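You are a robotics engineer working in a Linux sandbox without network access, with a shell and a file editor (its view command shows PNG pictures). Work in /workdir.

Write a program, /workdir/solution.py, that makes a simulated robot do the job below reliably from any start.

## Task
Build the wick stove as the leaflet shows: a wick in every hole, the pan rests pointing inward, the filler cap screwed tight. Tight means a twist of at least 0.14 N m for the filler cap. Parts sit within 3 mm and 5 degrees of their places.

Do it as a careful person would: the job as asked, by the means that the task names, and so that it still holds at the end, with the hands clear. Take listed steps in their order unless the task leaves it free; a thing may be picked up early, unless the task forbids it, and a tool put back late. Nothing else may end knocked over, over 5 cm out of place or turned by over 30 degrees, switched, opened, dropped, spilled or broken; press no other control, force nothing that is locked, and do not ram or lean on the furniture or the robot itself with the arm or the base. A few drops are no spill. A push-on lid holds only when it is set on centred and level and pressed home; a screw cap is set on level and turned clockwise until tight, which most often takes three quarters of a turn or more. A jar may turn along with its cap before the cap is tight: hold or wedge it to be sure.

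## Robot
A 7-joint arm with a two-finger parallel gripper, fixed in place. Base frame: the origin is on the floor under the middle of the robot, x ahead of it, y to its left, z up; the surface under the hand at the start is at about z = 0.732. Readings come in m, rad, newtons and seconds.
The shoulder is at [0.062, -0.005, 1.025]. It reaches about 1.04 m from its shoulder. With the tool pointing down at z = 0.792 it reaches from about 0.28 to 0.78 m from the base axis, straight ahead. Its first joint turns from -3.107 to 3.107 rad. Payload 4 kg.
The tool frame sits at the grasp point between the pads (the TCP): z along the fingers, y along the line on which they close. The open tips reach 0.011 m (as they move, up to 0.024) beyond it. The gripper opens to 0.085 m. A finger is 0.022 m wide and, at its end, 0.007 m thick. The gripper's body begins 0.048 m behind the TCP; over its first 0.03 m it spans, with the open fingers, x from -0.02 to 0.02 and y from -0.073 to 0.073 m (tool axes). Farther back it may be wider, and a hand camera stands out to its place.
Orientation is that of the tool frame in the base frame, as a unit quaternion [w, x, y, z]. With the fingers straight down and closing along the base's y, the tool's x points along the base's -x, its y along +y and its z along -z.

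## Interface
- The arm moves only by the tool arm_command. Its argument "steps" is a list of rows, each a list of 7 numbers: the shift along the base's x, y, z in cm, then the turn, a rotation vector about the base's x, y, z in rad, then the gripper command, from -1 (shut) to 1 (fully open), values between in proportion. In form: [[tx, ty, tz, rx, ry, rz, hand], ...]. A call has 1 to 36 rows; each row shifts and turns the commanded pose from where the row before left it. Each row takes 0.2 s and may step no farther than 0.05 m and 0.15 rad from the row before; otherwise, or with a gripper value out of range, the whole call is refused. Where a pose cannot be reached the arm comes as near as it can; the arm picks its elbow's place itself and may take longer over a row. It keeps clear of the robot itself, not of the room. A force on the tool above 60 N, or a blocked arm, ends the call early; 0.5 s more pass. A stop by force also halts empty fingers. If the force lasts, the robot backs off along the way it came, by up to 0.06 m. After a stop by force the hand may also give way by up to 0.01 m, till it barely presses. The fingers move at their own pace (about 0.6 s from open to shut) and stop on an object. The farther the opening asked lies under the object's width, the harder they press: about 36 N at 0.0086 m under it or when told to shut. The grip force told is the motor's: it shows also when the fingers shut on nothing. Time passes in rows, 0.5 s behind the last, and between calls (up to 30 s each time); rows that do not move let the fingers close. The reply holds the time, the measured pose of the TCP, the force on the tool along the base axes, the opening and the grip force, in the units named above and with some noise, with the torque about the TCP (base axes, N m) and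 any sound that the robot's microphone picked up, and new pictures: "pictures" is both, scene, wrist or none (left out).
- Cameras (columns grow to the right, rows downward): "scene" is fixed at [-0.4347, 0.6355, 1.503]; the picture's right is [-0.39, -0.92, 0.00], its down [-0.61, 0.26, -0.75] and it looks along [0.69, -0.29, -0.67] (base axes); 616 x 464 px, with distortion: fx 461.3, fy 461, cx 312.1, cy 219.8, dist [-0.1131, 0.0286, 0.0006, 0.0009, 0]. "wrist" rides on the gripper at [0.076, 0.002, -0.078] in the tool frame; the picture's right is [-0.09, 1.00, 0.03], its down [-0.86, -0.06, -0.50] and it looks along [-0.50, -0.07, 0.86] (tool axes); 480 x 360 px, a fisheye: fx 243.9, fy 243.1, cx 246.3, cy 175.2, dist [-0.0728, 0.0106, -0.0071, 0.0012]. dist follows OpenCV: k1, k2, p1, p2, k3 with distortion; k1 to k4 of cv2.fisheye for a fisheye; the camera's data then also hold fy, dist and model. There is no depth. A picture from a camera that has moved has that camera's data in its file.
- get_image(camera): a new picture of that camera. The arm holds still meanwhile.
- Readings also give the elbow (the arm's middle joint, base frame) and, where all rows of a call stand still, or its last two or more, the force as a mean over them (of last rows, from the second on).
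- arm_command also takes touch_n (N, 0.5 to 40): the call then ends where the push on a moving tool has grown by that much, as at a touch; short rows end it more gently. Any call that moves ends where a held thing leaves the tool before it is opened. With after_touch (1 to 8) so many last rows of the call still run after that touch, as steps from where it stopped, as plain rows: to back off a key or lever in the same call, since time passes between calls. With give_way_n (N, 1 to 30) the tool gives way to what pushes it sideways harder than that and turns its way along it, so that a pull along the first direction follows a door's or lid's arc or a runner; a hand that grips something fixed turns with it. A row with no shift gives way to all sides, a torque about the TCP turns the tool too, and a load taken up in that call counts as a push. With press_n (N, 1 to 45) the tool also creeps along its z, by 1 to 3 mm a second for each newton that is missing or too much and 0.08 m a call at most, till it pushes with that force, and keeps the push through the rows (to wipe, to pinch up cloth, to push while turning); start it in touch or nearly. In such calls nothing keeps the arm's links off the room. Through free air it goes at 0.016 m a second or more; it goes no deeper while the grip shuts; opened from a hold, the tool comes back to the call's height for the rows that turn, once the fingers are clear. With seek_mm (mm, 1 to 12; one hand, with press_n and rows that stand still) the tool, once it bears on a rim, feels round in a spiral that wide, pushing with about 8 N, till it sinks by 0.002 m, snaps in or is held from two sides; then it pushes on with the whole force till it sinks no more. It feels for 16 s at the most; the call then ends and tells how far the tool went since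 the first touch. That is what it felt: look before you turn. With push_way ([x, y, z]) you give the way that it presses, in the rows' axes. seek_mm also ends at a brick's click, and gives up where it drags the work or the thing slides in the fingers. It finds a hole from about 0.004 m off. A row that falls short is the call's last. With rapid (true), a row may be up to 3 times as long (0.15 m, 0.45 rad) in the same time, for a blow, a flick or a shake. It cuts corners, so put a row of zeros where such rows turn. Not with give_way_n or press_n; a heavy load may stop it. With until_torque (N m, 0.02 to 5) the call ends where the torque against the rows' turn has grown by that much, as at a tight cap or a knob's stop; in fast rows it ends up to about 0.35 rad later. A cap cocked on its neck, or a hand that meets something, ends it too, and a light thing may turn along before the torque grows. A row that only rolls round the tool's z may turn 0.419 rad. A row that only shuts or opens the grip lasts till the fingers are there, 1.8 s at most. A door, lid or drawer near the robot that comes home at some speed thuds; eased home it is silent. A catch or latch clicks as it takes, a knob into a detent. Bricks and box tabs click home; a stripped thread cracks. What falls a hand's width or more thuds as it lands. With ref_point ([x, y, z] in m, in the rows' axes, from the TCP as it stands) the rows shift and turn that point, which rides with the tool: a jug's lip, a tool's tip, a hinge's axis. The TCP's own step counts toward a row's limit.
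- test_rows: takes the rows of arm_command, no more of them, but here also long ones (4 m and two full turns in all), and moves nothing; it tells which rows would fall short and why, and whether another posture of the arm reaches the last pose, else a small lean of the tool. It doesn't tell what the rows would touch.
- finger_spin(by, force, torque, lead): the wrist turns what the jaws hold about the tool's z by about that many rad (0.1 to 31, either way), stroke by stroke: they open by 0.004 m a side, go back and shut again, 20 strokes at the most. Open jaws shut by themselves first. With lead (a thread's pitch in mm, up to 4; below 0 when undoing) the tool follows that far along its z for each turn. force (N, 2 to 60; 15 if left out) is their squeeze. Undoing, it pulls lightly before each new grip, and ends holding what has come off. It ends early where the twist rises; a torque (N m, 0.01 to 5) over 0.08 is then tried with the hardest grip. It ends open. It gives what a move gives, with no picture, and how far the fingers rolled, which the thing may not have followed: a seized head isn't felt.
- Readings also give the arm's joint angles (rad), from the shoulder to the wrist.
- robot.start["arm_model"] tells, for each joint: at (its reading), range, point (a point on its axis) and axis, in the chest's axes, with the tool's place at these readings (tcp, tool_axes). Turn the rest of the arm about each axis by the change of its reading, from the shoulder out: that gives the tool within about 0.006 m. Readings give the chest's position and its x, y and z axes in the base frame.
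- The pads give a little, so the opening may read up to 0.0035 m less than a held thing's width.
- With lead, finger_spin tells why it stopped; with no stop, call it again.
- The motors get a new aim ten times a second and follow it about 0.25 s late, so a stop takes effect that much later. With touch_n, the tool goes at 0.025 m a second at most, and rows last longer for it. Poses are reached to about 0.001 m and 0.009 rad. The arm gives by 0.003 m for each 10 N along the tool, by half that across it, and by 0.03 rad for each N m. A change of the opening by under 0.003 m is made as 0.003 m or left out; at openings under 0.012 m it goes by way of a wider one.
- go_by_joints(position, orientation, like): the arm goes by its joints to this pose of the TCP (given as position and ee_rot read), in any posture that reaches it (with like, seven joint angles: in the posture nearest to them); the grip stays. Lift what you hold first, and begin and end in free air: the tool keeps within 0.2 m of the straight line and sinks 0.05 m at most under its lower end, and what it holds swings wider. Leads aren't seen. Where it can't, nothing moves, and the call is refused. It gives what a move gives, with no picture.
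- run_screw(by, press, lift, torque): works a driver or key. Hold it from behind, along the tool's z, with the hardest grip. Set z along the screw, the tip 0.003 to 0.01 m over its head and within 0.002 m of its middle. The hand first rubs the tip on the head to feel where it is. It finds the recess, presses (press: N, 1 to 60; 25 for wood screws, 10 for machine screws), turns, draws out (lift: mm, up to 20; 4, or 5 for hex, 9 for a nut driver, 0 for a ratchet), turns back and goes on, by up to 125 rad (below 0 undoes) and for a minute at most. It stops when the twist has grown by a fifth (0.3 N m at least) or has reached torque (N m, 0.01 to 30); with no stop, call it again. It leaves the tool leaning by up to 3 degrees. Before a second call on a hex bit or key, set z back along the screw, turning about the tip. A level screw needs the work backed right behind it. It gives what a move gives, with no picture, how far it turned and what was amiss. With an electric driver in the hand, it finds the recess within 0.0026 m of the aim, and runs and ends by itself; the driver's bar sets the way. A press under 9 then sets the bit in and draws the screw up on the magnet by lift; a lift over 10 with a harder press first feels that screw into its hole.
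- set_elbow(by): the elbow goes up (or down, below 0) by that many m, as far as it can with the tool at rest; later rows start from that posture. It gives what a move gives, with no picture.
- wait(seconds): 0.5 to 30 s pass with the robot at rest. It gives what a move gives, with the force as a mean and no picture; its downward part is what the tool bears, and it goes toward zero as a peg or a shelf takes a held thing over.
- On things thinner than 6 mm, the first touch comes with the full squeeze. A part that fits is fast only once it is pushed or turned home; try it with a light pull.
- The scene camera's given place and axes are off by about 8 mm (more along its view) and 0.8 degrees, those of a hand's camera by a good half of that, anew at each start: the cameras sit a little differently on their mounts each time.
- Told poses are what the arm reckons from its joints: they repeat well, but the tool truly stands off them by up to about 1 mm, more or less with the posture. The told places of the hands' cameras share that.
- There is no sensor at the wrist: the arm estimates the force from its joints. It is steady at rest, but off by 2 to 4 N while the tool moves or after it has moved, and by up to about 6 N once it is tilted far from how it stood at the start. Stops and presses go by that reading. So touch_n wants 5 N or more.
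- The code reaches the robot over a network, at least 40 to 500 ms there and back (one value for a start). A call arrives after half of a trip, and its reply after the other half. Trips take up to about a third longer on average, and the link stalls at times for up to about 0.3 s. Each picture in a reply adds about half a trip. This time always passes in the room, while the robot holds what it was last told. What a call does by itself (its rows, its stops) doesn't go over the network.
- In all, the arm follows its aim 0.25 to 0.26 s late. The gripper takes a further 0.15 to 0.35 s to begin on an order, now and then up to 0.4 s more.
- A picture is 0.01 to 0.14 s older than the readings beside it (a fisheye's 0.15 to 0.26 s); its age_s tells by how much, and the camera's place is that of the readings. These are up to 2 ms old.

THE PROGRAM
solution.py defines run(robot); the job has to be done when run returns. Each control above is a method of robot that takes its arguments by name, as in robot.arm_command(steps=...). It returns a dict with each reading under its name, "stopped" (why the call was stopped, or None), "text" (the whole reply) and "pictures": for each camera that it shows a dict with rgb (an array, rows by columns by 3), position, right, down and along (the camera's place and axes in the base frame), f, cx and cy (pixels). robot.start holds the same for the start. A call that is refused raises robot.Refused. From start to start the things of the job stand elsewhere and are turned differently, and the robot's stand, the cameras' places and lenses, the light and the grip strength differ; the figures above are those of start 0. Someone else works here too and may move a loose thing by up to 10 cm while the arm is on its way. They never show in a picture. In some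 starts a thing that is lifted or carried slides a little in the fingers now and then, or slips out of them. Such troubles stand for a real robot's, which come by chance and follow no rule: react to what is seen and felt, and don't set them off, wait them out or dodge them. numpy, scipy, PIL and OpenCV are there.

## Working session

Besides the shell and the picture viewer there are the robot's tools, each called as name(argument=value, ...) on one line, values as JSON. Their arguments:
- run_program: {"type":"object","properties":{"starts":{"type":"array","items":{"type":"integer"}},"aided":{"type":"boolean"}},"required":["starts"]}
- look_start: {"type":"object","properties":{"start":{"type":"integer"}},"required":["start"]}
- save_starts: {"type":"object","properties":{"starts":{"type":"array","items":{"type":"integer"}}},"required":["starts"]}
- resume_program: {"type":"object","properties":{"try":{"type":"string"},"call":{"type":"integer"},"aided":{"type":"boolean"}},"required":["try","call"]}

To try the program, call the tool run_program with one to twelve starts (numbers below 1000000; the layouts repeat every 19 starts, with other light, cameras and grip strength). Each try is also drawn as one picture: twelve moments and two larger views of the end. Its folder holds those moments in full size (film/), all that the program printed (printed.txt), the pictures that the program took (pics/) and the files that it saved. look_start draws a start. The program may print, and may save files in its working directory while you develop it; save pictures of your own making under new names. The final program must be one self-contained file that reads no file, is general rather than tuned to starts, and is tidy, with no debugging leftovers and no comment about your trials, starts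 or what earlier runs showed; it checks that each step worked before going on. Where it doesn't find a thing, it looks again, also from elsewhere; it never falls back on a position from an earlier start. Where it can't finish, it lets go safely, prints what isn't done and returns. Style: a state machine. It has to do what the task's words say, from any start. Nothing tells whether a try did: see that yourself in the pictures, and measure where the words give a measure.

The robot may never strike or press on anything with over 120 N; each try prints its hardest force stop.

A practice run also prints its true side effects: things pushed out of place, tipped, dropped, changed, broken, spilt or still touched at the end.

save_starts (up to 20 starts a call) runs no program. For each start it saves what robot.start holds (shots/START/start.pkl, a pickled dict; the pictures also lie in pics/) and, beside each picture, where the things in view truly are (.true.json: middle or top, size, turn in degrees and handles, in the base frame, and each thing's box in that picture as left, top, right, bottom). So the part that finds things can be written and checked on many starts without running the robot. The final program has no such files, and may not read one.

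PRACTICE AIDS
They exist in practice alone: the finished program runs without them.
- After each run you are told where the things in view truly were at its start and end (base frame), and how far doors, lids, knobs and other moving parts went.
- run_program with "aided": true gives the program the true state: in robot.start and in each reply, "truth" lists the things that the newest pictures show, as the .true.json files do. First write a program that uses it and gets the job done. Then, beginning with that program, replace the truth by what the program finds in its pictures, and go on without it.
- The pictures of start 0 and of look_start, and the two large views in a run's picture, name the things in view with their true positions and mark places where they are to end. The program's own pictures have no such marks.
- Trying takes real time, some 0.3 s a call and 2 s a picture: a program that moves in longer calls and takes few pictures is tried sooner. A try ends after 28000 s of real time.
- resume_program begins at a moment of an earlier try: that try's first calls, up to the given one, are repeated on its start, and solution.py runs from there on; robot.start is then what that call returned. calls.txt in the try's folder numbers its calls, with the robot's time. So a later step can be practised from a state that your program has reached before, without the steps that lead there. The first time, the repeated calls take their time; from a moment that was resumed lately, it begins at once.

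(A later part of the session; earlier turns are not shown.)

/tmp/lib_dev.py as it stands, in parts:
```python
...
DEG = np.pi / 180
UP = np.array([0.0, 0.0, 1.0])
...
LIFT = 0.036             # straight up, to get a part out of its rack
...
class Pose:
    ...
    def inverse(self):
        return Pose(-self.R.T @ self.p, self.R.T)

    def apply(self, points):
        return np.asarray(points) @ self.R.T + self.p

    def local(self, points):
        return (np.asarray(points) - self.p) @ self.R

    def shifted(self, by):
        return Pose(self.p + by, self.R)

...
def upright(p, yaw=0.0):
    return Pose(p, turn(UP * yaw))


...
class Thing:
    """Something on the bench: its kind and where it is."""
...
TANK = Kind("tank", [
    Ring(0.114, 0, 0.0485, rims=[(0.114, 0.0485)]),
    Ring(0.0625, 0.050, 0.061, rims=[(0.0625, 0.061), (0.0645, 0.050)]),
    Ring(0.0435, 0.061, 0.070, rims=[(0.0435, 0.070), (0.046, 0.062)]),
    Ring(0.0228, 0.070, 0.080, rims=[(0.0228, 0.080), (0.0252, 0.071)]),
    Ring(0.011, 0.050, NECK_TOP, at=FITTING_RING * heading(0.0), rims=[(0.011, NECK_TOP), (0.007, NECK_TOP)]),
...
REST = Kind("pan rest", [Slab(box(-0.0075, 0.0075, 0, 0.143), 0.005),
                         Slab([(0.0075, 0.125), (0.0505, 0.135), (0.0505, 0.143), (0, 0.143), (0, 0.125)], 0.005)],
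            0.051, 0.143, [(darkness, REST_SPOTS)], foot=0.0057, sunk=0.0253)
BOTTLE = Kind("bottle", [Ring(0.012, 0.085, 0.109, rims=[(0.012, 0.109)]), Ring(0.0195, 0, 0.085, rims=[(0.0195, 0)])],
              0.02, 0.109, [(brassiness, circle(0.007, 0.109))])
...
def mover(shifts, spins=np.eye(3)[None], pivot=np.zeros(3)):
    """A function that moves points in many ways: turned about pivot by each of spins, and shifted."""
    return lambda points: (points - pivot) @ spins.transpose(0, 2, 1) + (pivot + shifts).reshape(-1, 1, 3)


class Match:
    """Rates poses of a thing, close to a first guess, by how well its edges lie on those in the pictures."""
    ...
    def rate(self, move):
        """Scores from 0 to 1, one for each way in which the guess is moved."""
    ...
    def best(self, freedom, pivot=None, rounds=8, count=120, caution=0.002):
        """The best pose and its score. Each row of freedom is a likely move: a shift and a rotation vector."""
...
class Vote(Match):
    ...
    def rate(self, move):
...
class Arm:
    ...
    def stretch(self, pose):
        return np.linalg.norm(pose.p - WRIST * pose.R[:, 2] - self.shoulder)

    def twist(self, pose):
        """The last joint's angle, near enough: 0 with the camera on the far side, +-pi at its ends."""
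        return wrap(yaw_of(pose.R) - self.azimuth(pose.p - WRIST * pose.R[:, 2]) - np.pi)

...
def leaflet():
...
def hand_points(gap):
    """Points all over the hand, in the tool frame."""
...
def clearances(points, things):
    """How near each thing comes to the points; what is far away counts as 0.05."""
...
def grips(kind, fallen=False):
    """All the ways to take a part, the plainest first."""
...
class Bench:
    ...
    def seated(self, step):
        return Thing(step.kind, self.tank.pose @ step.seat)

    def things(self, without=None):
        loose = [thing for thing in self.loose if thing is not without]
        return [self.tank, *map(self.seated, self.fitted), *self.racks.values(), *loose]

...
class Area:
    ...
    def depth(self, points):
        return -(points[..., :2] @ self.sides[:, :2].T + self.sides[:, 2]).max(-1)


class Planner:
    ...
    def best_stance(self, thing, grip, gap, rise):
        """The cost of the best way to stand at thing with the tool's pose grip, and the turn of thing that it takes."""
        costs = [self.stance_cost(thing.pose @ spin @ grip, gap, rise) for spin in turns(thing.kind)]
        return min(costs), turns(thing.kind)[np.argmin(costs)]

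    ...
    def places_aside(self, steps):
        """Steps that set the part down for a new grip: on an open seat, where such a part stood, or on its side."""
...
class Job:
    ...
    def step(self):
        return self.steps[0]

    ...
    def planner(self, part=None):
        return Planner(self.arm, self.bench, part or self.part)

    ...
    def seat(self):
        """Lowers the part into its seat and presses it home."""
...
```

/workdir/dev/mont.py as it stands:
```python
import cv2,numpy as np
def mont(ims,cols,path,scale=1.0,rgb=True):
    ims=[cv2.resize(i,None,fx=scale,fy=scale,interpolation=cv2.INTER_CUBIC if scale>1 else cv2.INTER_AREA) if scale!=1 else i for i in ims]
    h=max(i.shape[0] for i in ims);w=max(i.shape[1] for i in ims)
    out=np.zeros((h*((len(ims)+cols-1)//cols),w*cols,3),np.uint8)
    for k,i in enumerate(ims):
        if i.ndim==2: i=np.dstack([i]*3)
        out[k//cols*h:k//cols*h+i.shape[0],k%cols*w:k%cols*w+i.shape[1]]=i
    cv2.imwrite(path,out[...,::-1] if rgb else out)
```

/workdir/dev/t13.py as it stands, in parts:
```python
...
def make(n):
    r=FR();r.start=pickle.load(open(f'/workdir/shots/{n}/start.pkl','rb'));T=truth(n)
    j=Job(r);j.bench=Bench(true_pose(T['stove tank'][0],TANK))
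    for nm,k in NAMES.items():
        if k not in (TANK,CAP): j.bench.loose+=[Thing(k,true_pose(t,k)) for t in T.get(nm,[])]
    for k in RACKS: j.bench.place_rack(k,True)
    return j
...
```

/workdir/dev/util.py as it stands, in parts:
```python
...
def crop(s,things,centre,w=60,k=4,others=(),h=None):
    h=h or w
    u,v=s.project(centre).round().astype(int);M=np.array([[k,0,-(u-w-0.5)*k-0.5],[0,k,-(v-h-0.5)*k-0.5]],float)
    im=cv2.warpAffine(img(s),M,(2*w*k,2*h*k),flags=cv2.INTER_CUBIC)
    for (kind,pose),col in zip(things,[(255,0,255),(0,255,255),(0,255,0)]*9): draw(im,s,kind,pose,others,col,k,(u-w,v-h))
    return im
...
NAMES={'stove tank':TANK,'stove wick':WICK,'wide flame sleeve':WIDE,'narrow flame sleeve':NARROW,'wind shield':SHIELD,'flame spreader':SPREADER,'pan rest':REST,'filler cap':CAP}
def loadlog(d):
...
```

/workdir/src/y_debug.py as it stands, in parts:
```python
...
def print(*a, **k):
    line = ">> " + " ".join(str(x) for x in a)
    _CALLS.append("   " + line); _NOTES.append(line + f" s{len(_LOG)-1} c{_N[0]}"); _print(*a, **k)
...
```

View /tmp/n.png

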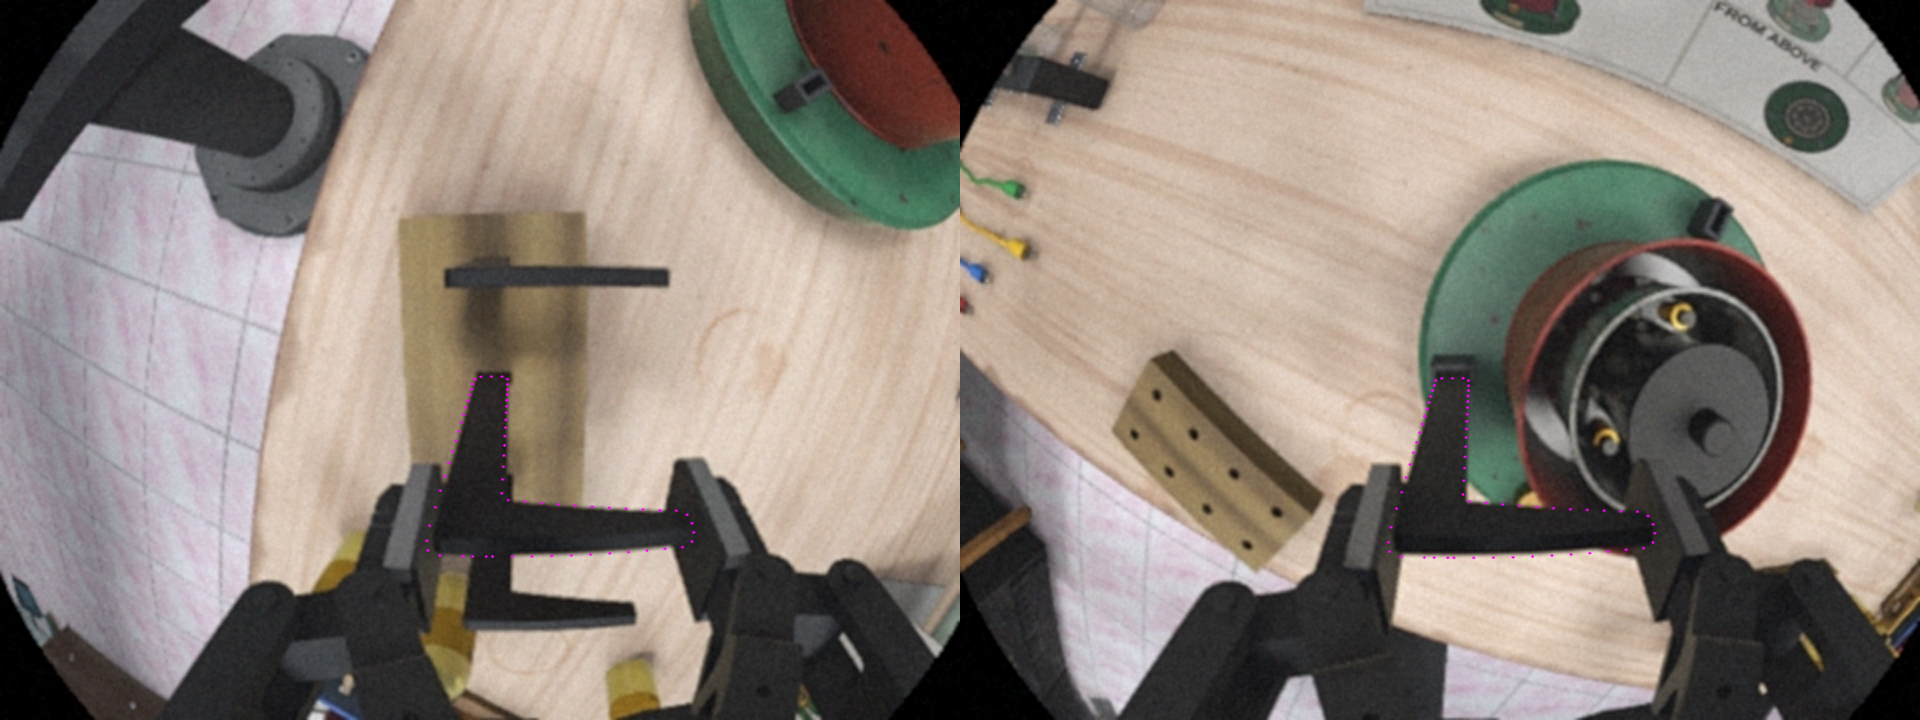

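```bash
cd /workdir/dev && export OMP_NUM_THREADS=1 && cat > t51.py <<'E'
from t13 import *
L=loadlog('../runs/016_start4');s=L[127]
j=make(4);j.bench.tank.pose=s.things[0].pose
while j.step.kind is not REST: j.bench.fitted.append(j.steps.pop(0))
j.bench.loose=[t for t in s.things if t.kind in (REST,BOTTLE)]
j.bench.homes=[Thing(t.kind,upright(t.pose.p,t.pose.yaw)) for t in L[20].things if t.kind in NAMES.values() and t.kind is not TANK]
part=[t for t in j.bench.loose if not t.pose.stands][0];j.part=part
pl=j.planner()
G=grips(REST,True);print(len(G))
ok=[(g,pl.best_stance(part,g.pose,g.opening,LIFT)[0]) for g in G]
ok=[(g,c) for g,c in ok if c<99]
places=[p for p in pl.places_aside(j.steps) if p.seat.stands]
for g,c in ok:
    t=part.pose@g.pose
    print(round(g.width*1000),(g.pose.p*1000).round(),g.pose.R[:,2].round(2),round(180-t.tilt/DEG),round(c,1),[round(pl.best_stance(pl.seated(p),g.pose,g.width+0.005,p.hover+0.012)[0],1) for p in [j.step]+places])
E
python3 t51.py | head -80; (python3 t13.py 0 > /tmp/a.txt & python3 t13.py 1 > /tmp/b.txt; wait; cat /tmp/a.txt /tmp/b.txt | sort -n | sed 's/|wic[^|]*//g')
```

```text
1202
15 [  0. -22.  88.] [0. 1. 0.] 0 0.2 [inf, inf, inf, inf, inf]
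15 [  0. -22.  88.] [0. 1. 0.] 0 0.1 [inf, inf, inf, inf, inf]
15 [  0. -22.  98.] [0. 1. 0.] 0 0.2 [inf, inf, inf, inf, inf]
15 [  0. -22.  78.] [0. 1. 0.] 0 0.2 [inf, inf, inf, inf, inf]
15 [  0. -24.  92.] [0.   0.97 0.26] 15 0.3 [inf, inf, inf, inf, inf]
15 [  0. -24.  85.] [0.   0.87 0.5 ] 30 0.6 [inf, inf, inf, inf, inf]
15 [  0. -23.  79.] [0.   0.71 0.71] 45 1.5 [inf, inf, inf, inf, inf]
15 [  0. -24.  91.] [ 0.    0.87 -0.5 ] 30 0.4 [inf, inf, inf, inf, inf]
15 [  0. -24.  84.] [ 0.    0.97 -0.26] 15 0.3 [inf, inf, inf, inf, inf]
15 [  0. -22.  78.] [0. 1. 0.] 0 0.1 [inf, inf, inf, inf, inf]
15 [  0. -22.  98.] [0. 1. 0.] 0 0.1 [inf, inf, inf, inf, inf]
15 [  0. -24.  84.] [ 0.    0.97 -0.26] 15 0.1 [inf, inf, inf, inf, inf]
15 [  0. -24.  91.] [ 0.    0.87 -0.5 ] 30 0.3 [inf, inf, inf, inf, inf]
15 [  0. -23.  97.] [ 0.    0.71 -0.71] 45 0.5 [inf, inf, inf, inf, inf]
15 [  0. -24.  85.] [0.   0.87 0.5 ] 30 1.3 [inf, inf, inf, inf, inf]
15 [  0. -24.  92.] [0.   0.97 0.26] 15 0.1 [inf, inf, inf, inf, inf]
15 [  0. -22. 105.] [0. 1. 0.] 0 0.2 [inf, inf, inf, inf, inf]
15 [  0. -22. 105.] [0. 1. 0.] 0 0.1 [inf, inf, inf, inf, inf]
15 [  0. -22.  95.] [0. 1. 0.] 0 0.2 [inf, inf, inf, inf, inf]
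15 [  0. -24. 109.] [0.   0.97 0.26] 15 0.3 [inf, inf, inf, inf, inf]
15 [  0. -24. 102.] [0.   0.87 0.5 ] 30 0.4 [inf, inf, inf, inf, inf]
15 [  0. -23.  96.] [0.   0.71 0.71] 45 1.2 [inf, inf, inf, inf, inf]
15 [  0. -24. 108.] [ 0.    0.87 -0.5 ] 30 0.4 [inf, inf, inf, inf, inf]
15 [  0. -24. 101.] [ 0.    0.97 -0.26] 15 0.3 [inf, inf, inf, inf, inf]
15 [  0. -22.  95.] [0. 1. 0.] 0 0.1 [inf, inf, inf, inf, inf]
15 [  0. -24. 101.] [ 0.    0.97 -0.26] 15 0.1 [inf, inf, inf, inf, inf]
15 [  0. -24. 108.] [ 0.    0.87 -0.5 ] 30 0.3 [inf, inf, inf, inf, inf]
15 [  0. -23. 114.] [ 0.    0.71 -0.71] 45 0.5 [inf, inf, inf, inf, inf]
15 [  0. -24. 102.] [0.   0.87 0.5 ] 30 0.3 [inf, inf, inf, inf, inf]
15 [  0. -24. 109.] [0.   0.97 0.26] 15 0.1 [inf, inf, inf, inf, inf]
15 [  0. -22.  60.] [0. 1. 0.] 0 0.3 [inf, inf, inf, inf, inf]
15 [  0. -22.  60.] [0. 1. 0.] 0 0.1 [inf, inf, inf, inf, inf]
15 [  0. -22.  70.] [0. 1. 0.] 0 0.2 [inf, inf, inf, inf, inf]
15 [  0. -22.  50.] [0. 1. 0.] 0 0.5 [inf, inf, inf, inf, inf]
15 [  0. -24.  64.] [0.   0.97 0.26] 15 0.5 [inf, inf, inf, inf, inf]
15 [  0. -24.  57.] [0.   0.87 0.5 ] 30 1.1 [inf, inf, inf, inf, inf]
15 [  0. -23.  51.] [0.   0.71 0.71] 45 2.6 [inf, inf, inf, inf, inf]
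15 [  0. -24.  63.] [ 0.    0.87 -0.5 ] 30 0.4 [inf, inf, inf, inf, inf]
15 [  0. -24.  56.] [ 0.    0.97 -0.26] 15 0.3 [inf, inf, inf, inf, inf]
15 [  0. -22.  50.] [0. 1. 0.] 0 0.3 [inf, inf, inf, inf, inf]
15 [  0. -22.  70.] [0. 1. 0.] 0 0.1 [inf, inf, inf, inf, inf]
15 [  0. -24.  56.] [ 0.    0.97 -0.26] 15 0.1 [inf, inf, inf, inf, inf]
15 [  0. -24.  63.] [ 0.    0.87 -0.5 ] 30 0.3 [inf, inf, inf, inf, inf]
15 [  0. -23.  69.] [ 0.    0.71 -0.71] 45 0.5 [inf, inf, inf, inf, inf]
15 [  0. -24.  57.] [0.   0.87 0.5 ] 30 2.1 [inf, inf, inf, inf, inf]
15 [  0. -24.  64.] [0.   0.97 0.26] 15 0.4 [inf, inf, inf, inf, inf]
 0 |wid 0.1 0 |nar 1.3 0 |fla 1.1 0 |win 2.2 0 |pan 1.8 0w5 |pan 0.6 0w5 |pan 0.4 0w5 30
 1 |wid 0.4 8 |nar 1.9 12 |fla 1.1 0 |win 2.8 12 |pan 2.0 8w5 |pan 1.7 0w5 |pan 0.4 0w5 26
 2 |wid 0.4 8 |nar 2.7 24 |fla 1.3 4 |win 2.3 0 |pan 2.7 20w5 |pan 0.5 0w5 |pan 0.5 0w5 20
 3 |wid 0.0 0 |nar 2.7 24 |fla 1.3 4 |win 2.2 0 |pan 2.5 16w5 |pan 0.5 0w5 |pan 0.4 0w5 24
 4 |wid 0.5 8 |nar 2.7 24 |fla 1.7 12 |win 2.3 0 |pan 3.7 8w58 |pan 2.4 24w5 |pan 0.5 0w5 20
 5 |wid 0.0 0 |nar 2.9 24 |fla 1.1 0 |win 2.1 0 |pan 1.8 0w5 |pan 0.5 0w5 |pan 0.5 0w5 30
 6 |wid 1.4 24 |nar 2.4 20 |fla 1.2 0 |win 2.2 0 |panUP 2.1 12w5 |pan 1.3 12w5 |pan 1.7 4w5 |pan 0.5 0w5 27
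 7 |wid 0.1 0 |nar 1.3 0 |fla 1.4 0 |win 2.1 0 |pan 1.9 0w5 |pan 0.6 0w5 |pan 0.5 0w5 32
 8 |wid 0.1 0 |nar 2.1 16 |fla 1.2 0 |win 2.8 12 |pan 2.2 12w5 |pan 1.6 0w5 |pan 0.5 0w5 25
 9 |wid 0.1 0 |nar 3.0 28 |fla 1.1 0 |win 2.1 0 |pan 2.0 12w5 |pan 1.7 0w5 |pan 0.6 0w5 27
10 |wid 0.0 0 |nar 1.4 0 |fla 1.1 0 |win 2.1 0 |pan 1.9 0w5 |pan 0.6 0w5 |pan 0.5 0w5 30
11 |wid 0.0 0 |nar 1.8 8 |fla 1.1 0 |win 2.1 0 |pan 1.8 0w5 |pan 0.6 0w5 |pan 0.4 0w5 29
12 |wid 0.0 0 |nar 1.3 0 |fla 1.2 0 |win 2.1 0 |pan 1.8 0w5 |pan 0.5 0w5 |pan 0.5 0w5 31
13 |wid 0.1 0 |nar 1.5 4 |fla 1.1 0 |win 2.1 0 |pan 1.8 0w5 |pan 0.5 0w5 |pan 0.3 0w5 31
14 |wid 0.0 0 |nar 2.4 20 |fla 1.1 0 |win 2.1 0 |pan 1.8 0w5 |pan 0.6 0w5 |pan 0.4 0w5 30
15 |wid 0.0 0 |nar 1.9 12 |fla 1.1 0 |win 2.1 0 |pan 4.6 24w58 |pan 4.5 16w58 |pan 1.2 12w5 31
16 |wid 0.0 0 |nar 1.4 0 |fla 1.2 0 |win 2.1 0 |pan 1.8 0w5 |pan 0.5 0w5 |pan 0.5 0w5 32
17 |wid 0.9 16 |nar 3.2 28 |fla 1.3 0 |win 2.8 12 |pan 2.6 16w5 |pan 0.5 0w5 |pan 0.5 0w5 23
18 |wid 0.9 16 |nar 1.5 4 |fla 1.1 0 |win 2.1 0 |pan 1.8 0w5 |pan 0.6 0w5 |pan 0.5 0w5 31
```

```bash
cd /workdir/dev && export OMP_NUM_THREADS=1 && cat >> t13.py <<'E'
def why(pl,tool,gap,rise):
    arm,lean=pl.arm,np.pi-tool.tilt
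    near,far=sorted([arm.stretch(tool),arm.stretch(tool.shifted(UP*rise))]);P=tool.apply(hand_points(gap));g=clearances(P,pl.things)
    return f"lean {lean/DEG:.0f} str {near:.3f}-{far:.3f} low {(P[:,2].min()-pl.bench.level)*1000:.1f} tw {arm.twist(tool)/DEG:.0f} gap {g.min()*1000:.1f} {pl.things[g.argmin()].kind.name} out {-pl.lane.depth(tool.apply([0,0,-0.22]))*1000:.0f}"
E
python3 - <<'E'
s=open('t51.py').read().split('for g,c in ok:')[0]
s+='''
for g,c in ok:
    if g.pose.R[2,2]<-0.6 and abs(g.pose.p[2]-0.114)<0.003:
        print(round(g.width*1000),(g.pose.p*1000).round(),g.pose.R[:,2].round(2),g.pose.R[:,0].round(2),round(c,1))
        for p in [j.step]+places: print('   ',p.seat.p.round(3),why(pl,pl.seated(p).pose@g.pose,g.width+0.005,p.hover+0.012))
'''
open('t51.py','w').write(s)
E
python3 t51.py
```

```text
1202
15 [  0. -23. 114.] [ 0.    0.71 -0.71] [ 0.   -0.71 -0.71] 0.5
    [0.047 0.082 0.051] lean 45 str 0.850-0.857 low 132.4 tw -30 gap 7.7 wind shield out 29
    [-0.094  0.     0.051] lean 45 str 0.897-0.904 low 132.4 tw 61 gap 7.7 wind shield out 48
    [ 0.047 -0.082  0.051] lean 45 str 0.463-0.476 low 132.4 tw -170 gap 7.7 wind shield out -297
    [0.126 0.281 0.006] lean 45 str 0.726-0.730 low 87.1 tw -41 gap -6.1 bottle out 75
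    [0.126 0.281 0.006] lean 45 str 0.479-0.486 low 87.1 tw 98 gap -2.2 pan rest out -266
```

```bash
cd /workdir && python3 - <<'E'
import re,glob,numpy as np,collections
D=collections.defaultdict(list)
for f in glob.glob('runs/01[2346]_*/notes.txt'):
    for l in open(f):
        m=re.match(r'(\D+?)( \d)?: track s(\d+) c\d+ (\S+) (\S+) (\S+) (\S+) err (\S+) (\S+) (\S+)',l)
        if m: D[m[1]].append([float(x) for x in m.groups()[3:]]+[f[5:-10],m[3]])
for k,v in D.items():
    a=np.array([x[:7] for x in v]);ok=np.abs(a[:,6])<1.3
    print(k,len(a),'noslide: est-err',np.percentile((a[:,2]-a[:,6])[ok],[0,5,50,95,100]).round(1),'gain',np.percentile((a[:,1]-a[:,0])[ok],[50,95,100]).round(2),'score',np.percentile(a[ok,1],[0,5,50]).round(2))
    print('    slid:',[(round(x[6],1),round(x[2],1),round(x[1]-x[0],2)) for x in v if abs(x[6])>=1.3][:14])
E
```

```text
wick 520 noslide: est-err [-1.1  0.1  1.6  2.9  4.6] gain [0.   0.01 0.02] score [0.31 0.37 0.43]
    slid: [(2.1, 2.5, 0.0), (1.3, 3.5, 0.0), (2.3, 2.9, 0.01), (-1.6, 1.1, 0.0), (-1.5, 1.5, 0.0), (1.4, 3.0, 0.0), (1.3, 2.9, 0.0), (1.3, 3.0, 0.01), (1.5, 3.1, 0.01), (1.5, 1.9, 0.0), (1.4, 2.4, 0.0), (1.5, 1.7, 0.0), (1.7, 3.1, 0.01), (-1.3, 1.4, 0.0)]
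wide sleeve 68 noslide: est-err [-1.9 -0.9 -0.   0.8  1.3] gain [0. 0. 0.] score [0.54 0.55 0.6 ]
    slid: [(-1.4, -0.7, 0.0), (-1.4, -0.7, 0.0), (-3.0, -1.0, 0.0), (-2.6, -0.4, 0.0), (3.8, 4.0, 0.01), (-1.4, -0.4, 0.0), (-1.3, -0.9, 0.0), (5.8, 6.1, 0.12), (-1.5, 0.6, 0.0), (-1.9, -0.9, 0.0), (-1.9, 0.5, 0.0), (-1.6, -1.3, 0.0)]
narrow sleeve 79 noslide: est-err [-1.2 -1.1 -0.2  0.8  3. ] gain [0. 0. 0.] score [0.46 0.49 0.56]
    slid: [(-1.9, -0.0, 0.0), (-2.3, 0.3, 0.0), (-2.2, -0.0, 0.0), (-2.2, 0.1, 0.0), (-1.9, 0.2, 0.0), (-2.2, 0.4, 0.0), (-1.9, 0.1, 0.0), (-2.4, -0.1, 0.0), (-2.5, 0.3, 0.0), (-2.7, 0.5, 0.0), (-1.9, 1.9, 0.0), (-2.1, 0.6, 0.0), (-3.0, -0.4, 0.0), (-2.5, -0.1, 0.0)]
flame spreader 76 noslide: est-err [-0.7 -0.3  0.8  1.7  1.9] gain [0. 0. 0.] score [0.46 0.48 0.56]
    slid: [(4.8, 5.9, 0.04), (4.9, 6.0, 0.04), (4.9, 5.6, 0.02), (5.0, 4.3, 0.02), (5.1, 4.5, 0.02), (4.8, 4.6, 0.02), (4.8, 4.4, 0.02), (4.9, 4.4, 0.01), (4.8, 6.0, 0.01), (4.7, 5.7, 0.02), (4.8, 5.4, 0.02), (5.2, 5.8, 0.03), (5.1, 5.9, 0.02), (5.1, 5.9, 0.04)]
wind shield 129 noslide: est-err [-1.4 -0.9  0.1  2.3  2.9] gain [0. 0. 0.] score [0.43 0.48 0.6 ]
    slid: [(3.1, 3.8, 0.0), (2.8, 3.0, 0.0), (3.3, 3.1, 0.0), (-1.5, -1.7, 0.0), (-1.9, -2.0, 0.0), (-1.4, -2.0, 0.0), (-1.7, -2.4, 0.0), (-1.9, -1.7, 0.0), (-4.5, -2.7, 0.0), (1.4, 2.0, 0.0), (-1.4, -0.4, 0.0), (-1.3, -0.1, 0.0), (-1.8, 2.1, 0.0), (-1.7, 2.5, 0.0)]
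pan rest 85 noslide: est-err [-0.9 -0.7  2.3 23.1 24.7] gain [0.   0.1  0.26] score [0.42 0.43 0.66]
    slid: [(6.3, 6.4, 0.04), (6.0, 7.5, 0.02), (6.3, 1.8, 0.0), (6.2, 7.4, 0.01), (6.3, 7.7, 0.01), (5.9, 6.7, 0.0), (6.2, 7.4, 0.03), (6.8, 7.4, 0.05), (10.8, 11.6, 0.07), (11.4, 11.8, 0.09), (10.6, 10.5, 0.09), (13.6, 14.0, 0.12), (14.7, 13.9, 0.1), (15.9, 15.4, 0.06)]
```

```bash
cd /workdir/dev && export OMP_NUM_THREADS=1 && cat > t52.py <<'E'
from util import *
import re
for d in sorted(glob.glob('../runs/01[36]_*'))[int(sys.argv[1])::2]:
    L=loadlog(d);tr=open(d+'/trace.txt').read().split('\n')
    for i,s in enumerate(L):
        if s.kind is REST and s.held is not None and (s.tool@s.held).stands and s.tag.split('/')[0] in('pick','carry'):
            pose=s.tool@s.held;wide=abs(pose.R[:,0]@s.tool.R[:,1])>0.7
            y=s.tool.R[:,1];x=np.cross(y,UP);piv=s.tool.apply([0,0,0.008]);Z=np.zeros(3)
            free=np.array([np.r_[x*0.0004,Z],np.r_[y*0.0004,Z],np.r_[UP*0.001,Z],np.r_[Z,y*0.015],np.r_[Z,x*0.012],np.r_[Z,UP*0.01]])
            m=Match(REST,pose,[s],s.things,held=True)
            p,sc=m.best(free,piv,rounds=12,caution=0.002)
            off=pose.local(p.p)*1000
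            out=f"{d[8:]} {s.step} s{i} {s.tag[:5]} {'W' if wide else 't'} {180-s.tool.tilt/DEG:.0f} {m.rate(mover(Z))[0]:.2f}>{sc:.2f} foot {off.round(1)}"
            if s.tag.startswith('carry'):
                k=next(n for n,l in enumerate(tr) if l.startswith(f'   shot {i} '))
                first=last=None;n=0
                for l in tr[k:]:
                    if ': touch' in l: n+=1
                    mm=re.match(r'\d+ t\S+ (\S+) (\[.*?\])',l)
                    if mm:
                        if 'release' in mm[1] or 'recover' in mm[1]: break
                        last=np.array(eval(mm[2]))
                tank=L[i+1].things[0].pose;seat=tank@[st for st in leaflet() if st.name==s.step][0].seat
                want=(seat@s.held.inverse()).p
                out+=f"   by fit {(-(last-want)@seat.R*1000).round(1)} touches {n}"
            print(out)
E
(python3 t52.py 0 > /tmp/a.txt & python3 t52.py 1 > /tmp/b.txt; wait; cat /tmp/a.txt /tmp/b.txt | sed 's/pan rest //; s/_start/_/')
```

```text
013_22 2 s89 pick t 17 0.61>0.64 foot [ 0.5  0.6 -0.2]
013_22 2 s90 carry t 16 0.62>0.69 foot [-0.8  0.4  0. ]   by fit [-3.9 -5.1  0.5] touches 2
013_22 2 s92 carry t 16 0.67>0.70 foot [-0.6 -0.   0. ]   by fit [-3.9 -5.1  0.5] touches 2
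013_22 3 s97 pick t 2 0.61>0.69 foot [ 3.7 -0.3  0.2]
013_22 3 s98 carry t 0 0.55>0.69 foot [ 0.5 -0.4  1.3]   by fit [ 2.  -1.5 -0.1] touches 2
013_22 1 s103 pick t 2 0.59>0.66 foot [ 0.3 -0.1  1.5]
013_22 1 s104 carry t 0 0.60>0.72 foot [-0.8 -0.1  1.6]   by fit [ 0.9 -1.1  0.7] touches 2
013_34 3 s107 pick W 24 0.50>0.68 foot [-0.  -1.8 -1.5]
013_34 3 s108 carry W 24 0.37>0.51 foot [-0.4 -1.6 -0.1]   by fit [ 1.9 -2.  -0.7] touches 4
013_34 2 s113 pick W 12 0.16>0.63 foot [ 1.4 -2.   0.9]
013_34 2 s114 carry W 12 0.17>0.66 foot [ 0.2 -5.6  1.3]   by fit [ 1.7 -1.5  0.5] touches 14
013_34 1 s119 pick t 6 0.60>0.64 foot [-1.1  0.3 -1. ]
013_34 1 s120 carry t 8 0.54>0.59 foot [ 2.  -0.8 -0.6]   by fit [ 1.  -7.3  0.8] touches 2
016_0 2 s146 pick t 1 0.43>0.65 foot [ 3.1 -0.  -0.7]
016_0 2 s147 carry t 0 0.40>0.61 foot [ 0.5  0.2 -0.2]   by fit [-0.5 -0.1 -0.4] touches 1
016_0 1 s152 pick t 2 0.49>0.62 foot [ 4.3  0.4 -0.9]
016_0 1 s153 carry t 0 0.43>0.63 foot [-0.8  1.2  0.3]   by fit [-2.8  5.7  1. ] touches 2
016_0 3 s158 pick t 1 0.46>0.66 foot [ 3.7  0.5 -0.3]
016_0 3 s159 carry t 0 0.42>0.65 foot [-3.5  0.7  1.3]   by fit [-0.6 -2.8  0.4] touches 2
016_15 2 s89 pick W 16 0.55>0.64 foot [ 0.1 -0.8 -1. ]
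016_15 2 s90 carry W 16 0.50>0.61 foot [-0.1 -1.4 -0.2]   by fit [0.7 0.  0.3] touches 1
016_15 3 s95 pick W 24 0.62>0.76 foot [-0.4 -3.5 -1.5]
016_15 3 s96 carry W 24 0.44>0.56 foot [ 1.2 -0.8 -1.9]   by fit [ 0.8 -1.3 -0.1] touches 3
016_15 1 s101 pick t 10 0.48>0.61 foot [3.9 2.3 0.2]
016_15 1 s102 carry t 12 0.30>0.55 foot [-0.2 -0.   0.4]   by fit [-0.4  0.7 -0.3] touches 1
016_3 2 s106 pick t 18 0.47>0.61 foot [ 0.9 -0.7  0.9]
016_3 2 s107 carry t 16 0.50>0.61 foot [-1.8 -0.1  0.9]   by fit [ 0.7 -4.6  0.4] touches 2
016_3 2 s109 carry t 16 0.56>0.63 foot [-1.4 -0.2  0.7]   by fit [ 0.7 -4.6  0.4] touches 2
016_3 3 s114 pick t 2 0.61>0.71 foot [-0.1 -0.4  0. ]
016_3 3 s115 carry t 0 0.53>0.74 foot [-2.6  0.2  1. ]   by fit [-0.4 -0.2  0.3] touches 1
016_3 1 s120 pick t 2 0.59>0.77 foot [ 5.5  0.4 -0.8]
016_3 1 s121 carry t 0 0.60>0.76 foot [-3.   0.7 -1.4]   by fit [ 4.8 -4.7 -3.5] touches 2
013_31 3 s102 pick t 1 0.48>0.58 foot [-0.7  0.2  1.7]
013_31 3 s103 carry t 0 0.54>0.63 foot [-1.9 -0.6  1. ]   by fit [-2.4 -0.7  0.1] touches 2
013_31 1 s108 pick t 1 0.42>0.69 foot [3.6 1.2 0.9]
013_31 1 s109 carry t 0 0.56>0.72 foot [-1.8 -0.7  2.6]   by fit [ 6.1 -1.7  0.8] touches 2
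013_31 2 s114 pick t 1 0.58>0.67 foot [ 6.   0.7 -0.7]
013_31 2 s115 carry t 0 0.40>0.44 foot [ 0.8  0.7 -1.1]   by fit [ 0.3 -3.6  0.3] touches 2
013_40 2 s125 pick t 26 0.32>0.72 foot [-3.  -0.5  0.2]
013_40 2 s126 carry t 24 0.33>0.57 foot [-0.9  0.6 -0.5]   by fit [ 0.2  0.5 -0.1] touches 1
013_40 3 s131 pick t 2 0.43>0.69 foot [-0.7  0.5  0.7]
013_40 3 s132 carry t 0 0.34>0.51 foot [-4.7  1.5 -2.6]   by fit [ -0.4  -0.1 -11.5] touches 1
013_40 1 s137 pick t 2 0.62>0.72 foot [ 3.8  1.2 -1. ]
013_40 1 s138 carry t 0 0.57>0.75 foot [-1.4 -0.1  0.5]   by fit [-1.5 -6.5  1.1] touches 2
013_44 2 s137 pick t 7 0.40>0.56 foot [ 3.1 -1.1  0.9]
013_44 2 s138 carry t 8 0.31>0.59 foot [ 1.1  0.5 -0.4]   by fit [-134.3  -78.3    0.1] touches 1
013_44 2 s143 pick t 12 0.37>0.41 foot [-1.1 -0.3  0.3]
013_44 2 s144 carry t 12 0.40>0.49 foot [-1.5 -0.1  0.2]   by fit [0.4 3.3 0.1] touches 2
013_44 1 s149 pick t 3 0.32>0.59 foot [ 2.1 -0.1  0.5]
013_44 1 s150 carry t 4 0.30>0.65 foot [-0.8  0.6  0.8]   by fit [-5.3 -5.9  0.2] touches 2
013_44 3 s155 pick t 2 0.36>0.62 foot [ 4.1 -0.2 -0.5]
013_44 3 s156 carry t 0 0.34>0.64 foot [0.2 1.1 0.5]   by fit [ 0.4 -0.3  0.5] touches 1
016_1 1 s89 pick t 9 0.38>0.69 foot [ 4.2 -0.7  0.1]
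016_1 1 s90 carry t 8 0.40>0.61 foot [-4. -0.  1.]   by fit [ 0.6  0.4 -0.3] touches 1
016_1 2 s95 pick t 1 0.40>0.66 foot [ 4.1 -0.3  1.6]
016_1 2 s96 carry t 0 0.28>0.66 foot [-2.1  0.1  3.4]   by fit [-0.  -0.5 -0.6] touches 1
016_1 3 s101 pick t 1 0.32>0.64 foot [ 4.8 -0.5  1.6]
016_1 3 s102 carry t 0 0.30>0.65 foot [-1.  -0.   3.1]   by fit [-4.1  0.4  0.1] touches 3
016_2 2 s91 pick t 22 0.33>0.70 foot [-3.1 -2.8 -0.1]
016_2 2 s92 carry t 20 0.45>0.47 foot [ 0.1  0.4 -0.8]   by fit [ 1.7  2.1 -0.6] touches 2
016_2 1 s97 pick t 2 0.54>0.63 foot [-0.5 -0.1  0.6]
016_2 1 s98 carry t 0 0.45>0.69 foot [-2.1 -0.4  1.5]   by fit [-0.4  2.5 -0.6] touches 2
016_2 3 s103 pick t 2 0.52>0.63 foot [-0.1 -0.3  0.8]
016_2 3 s104 carry t 0 0.43>0.65 foot [-2.3 -0.8  1.1]   by fit [ 1.6 -3.8 -0.1] touches 2
016_4 3 s90 pick W 12 0.53>0.67 foot [-0.2 -5.3 -1. ]
016_4 3 s91 carry W 12 0.51>0.67 foot [-0.5 -5.5 -1. ]   by fit [-5.1 -0.7  0.4] touches 15
```

```bash
cd /workdir/dev && export OMP_NUM_THREADS=1 && cat > t53.py <<'E'
from util import *
ims=[]
for d,ii in (('016_start4',(90,91)),('013_start34',(113,114)),('016_start15',(95,96))):
    L=loadlog('../runs/'+d)
    for i in ii:
        s=L[i];pose=s.tool@s.held
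        y=s.tool.R[:,1];x=np.cross(y,UP);piv=s.tool.apply([0,0,0.008]);Z=np.zeros(3)
        free=np.array([np.r_[x*0.0004,Z],np.r_[y*0.0004,Z],np.r_[UP*0.001,Z],np.r_[Z,y*0.015],np.r_[Z,x*0.012],np.r_[Z,UP*0.01]])
        p,sc=Match(REST,pose,[s],s.things,held=True).best(free,piv,rounds=12,caution=0.002)
        s.rgb=255*(s.rgb/255)**0.6
        ims.append(crop(s,[(REST,pose),(REST,p)],pose.apply([0.0,0,0.03]),w=25,k=6,h=35))
        ims.append(crop(s,[],pose.apply([0.0,0,0.03]),w=25,k=6,h=35))
W=np.vstack([np.hstack(ims[0::2]),np.hstack(ims[1::2])]);cv2.imwrite('/tmp/n.png',W[...,::-1])
E
python3 t53.py
```

```text
(no output)
```

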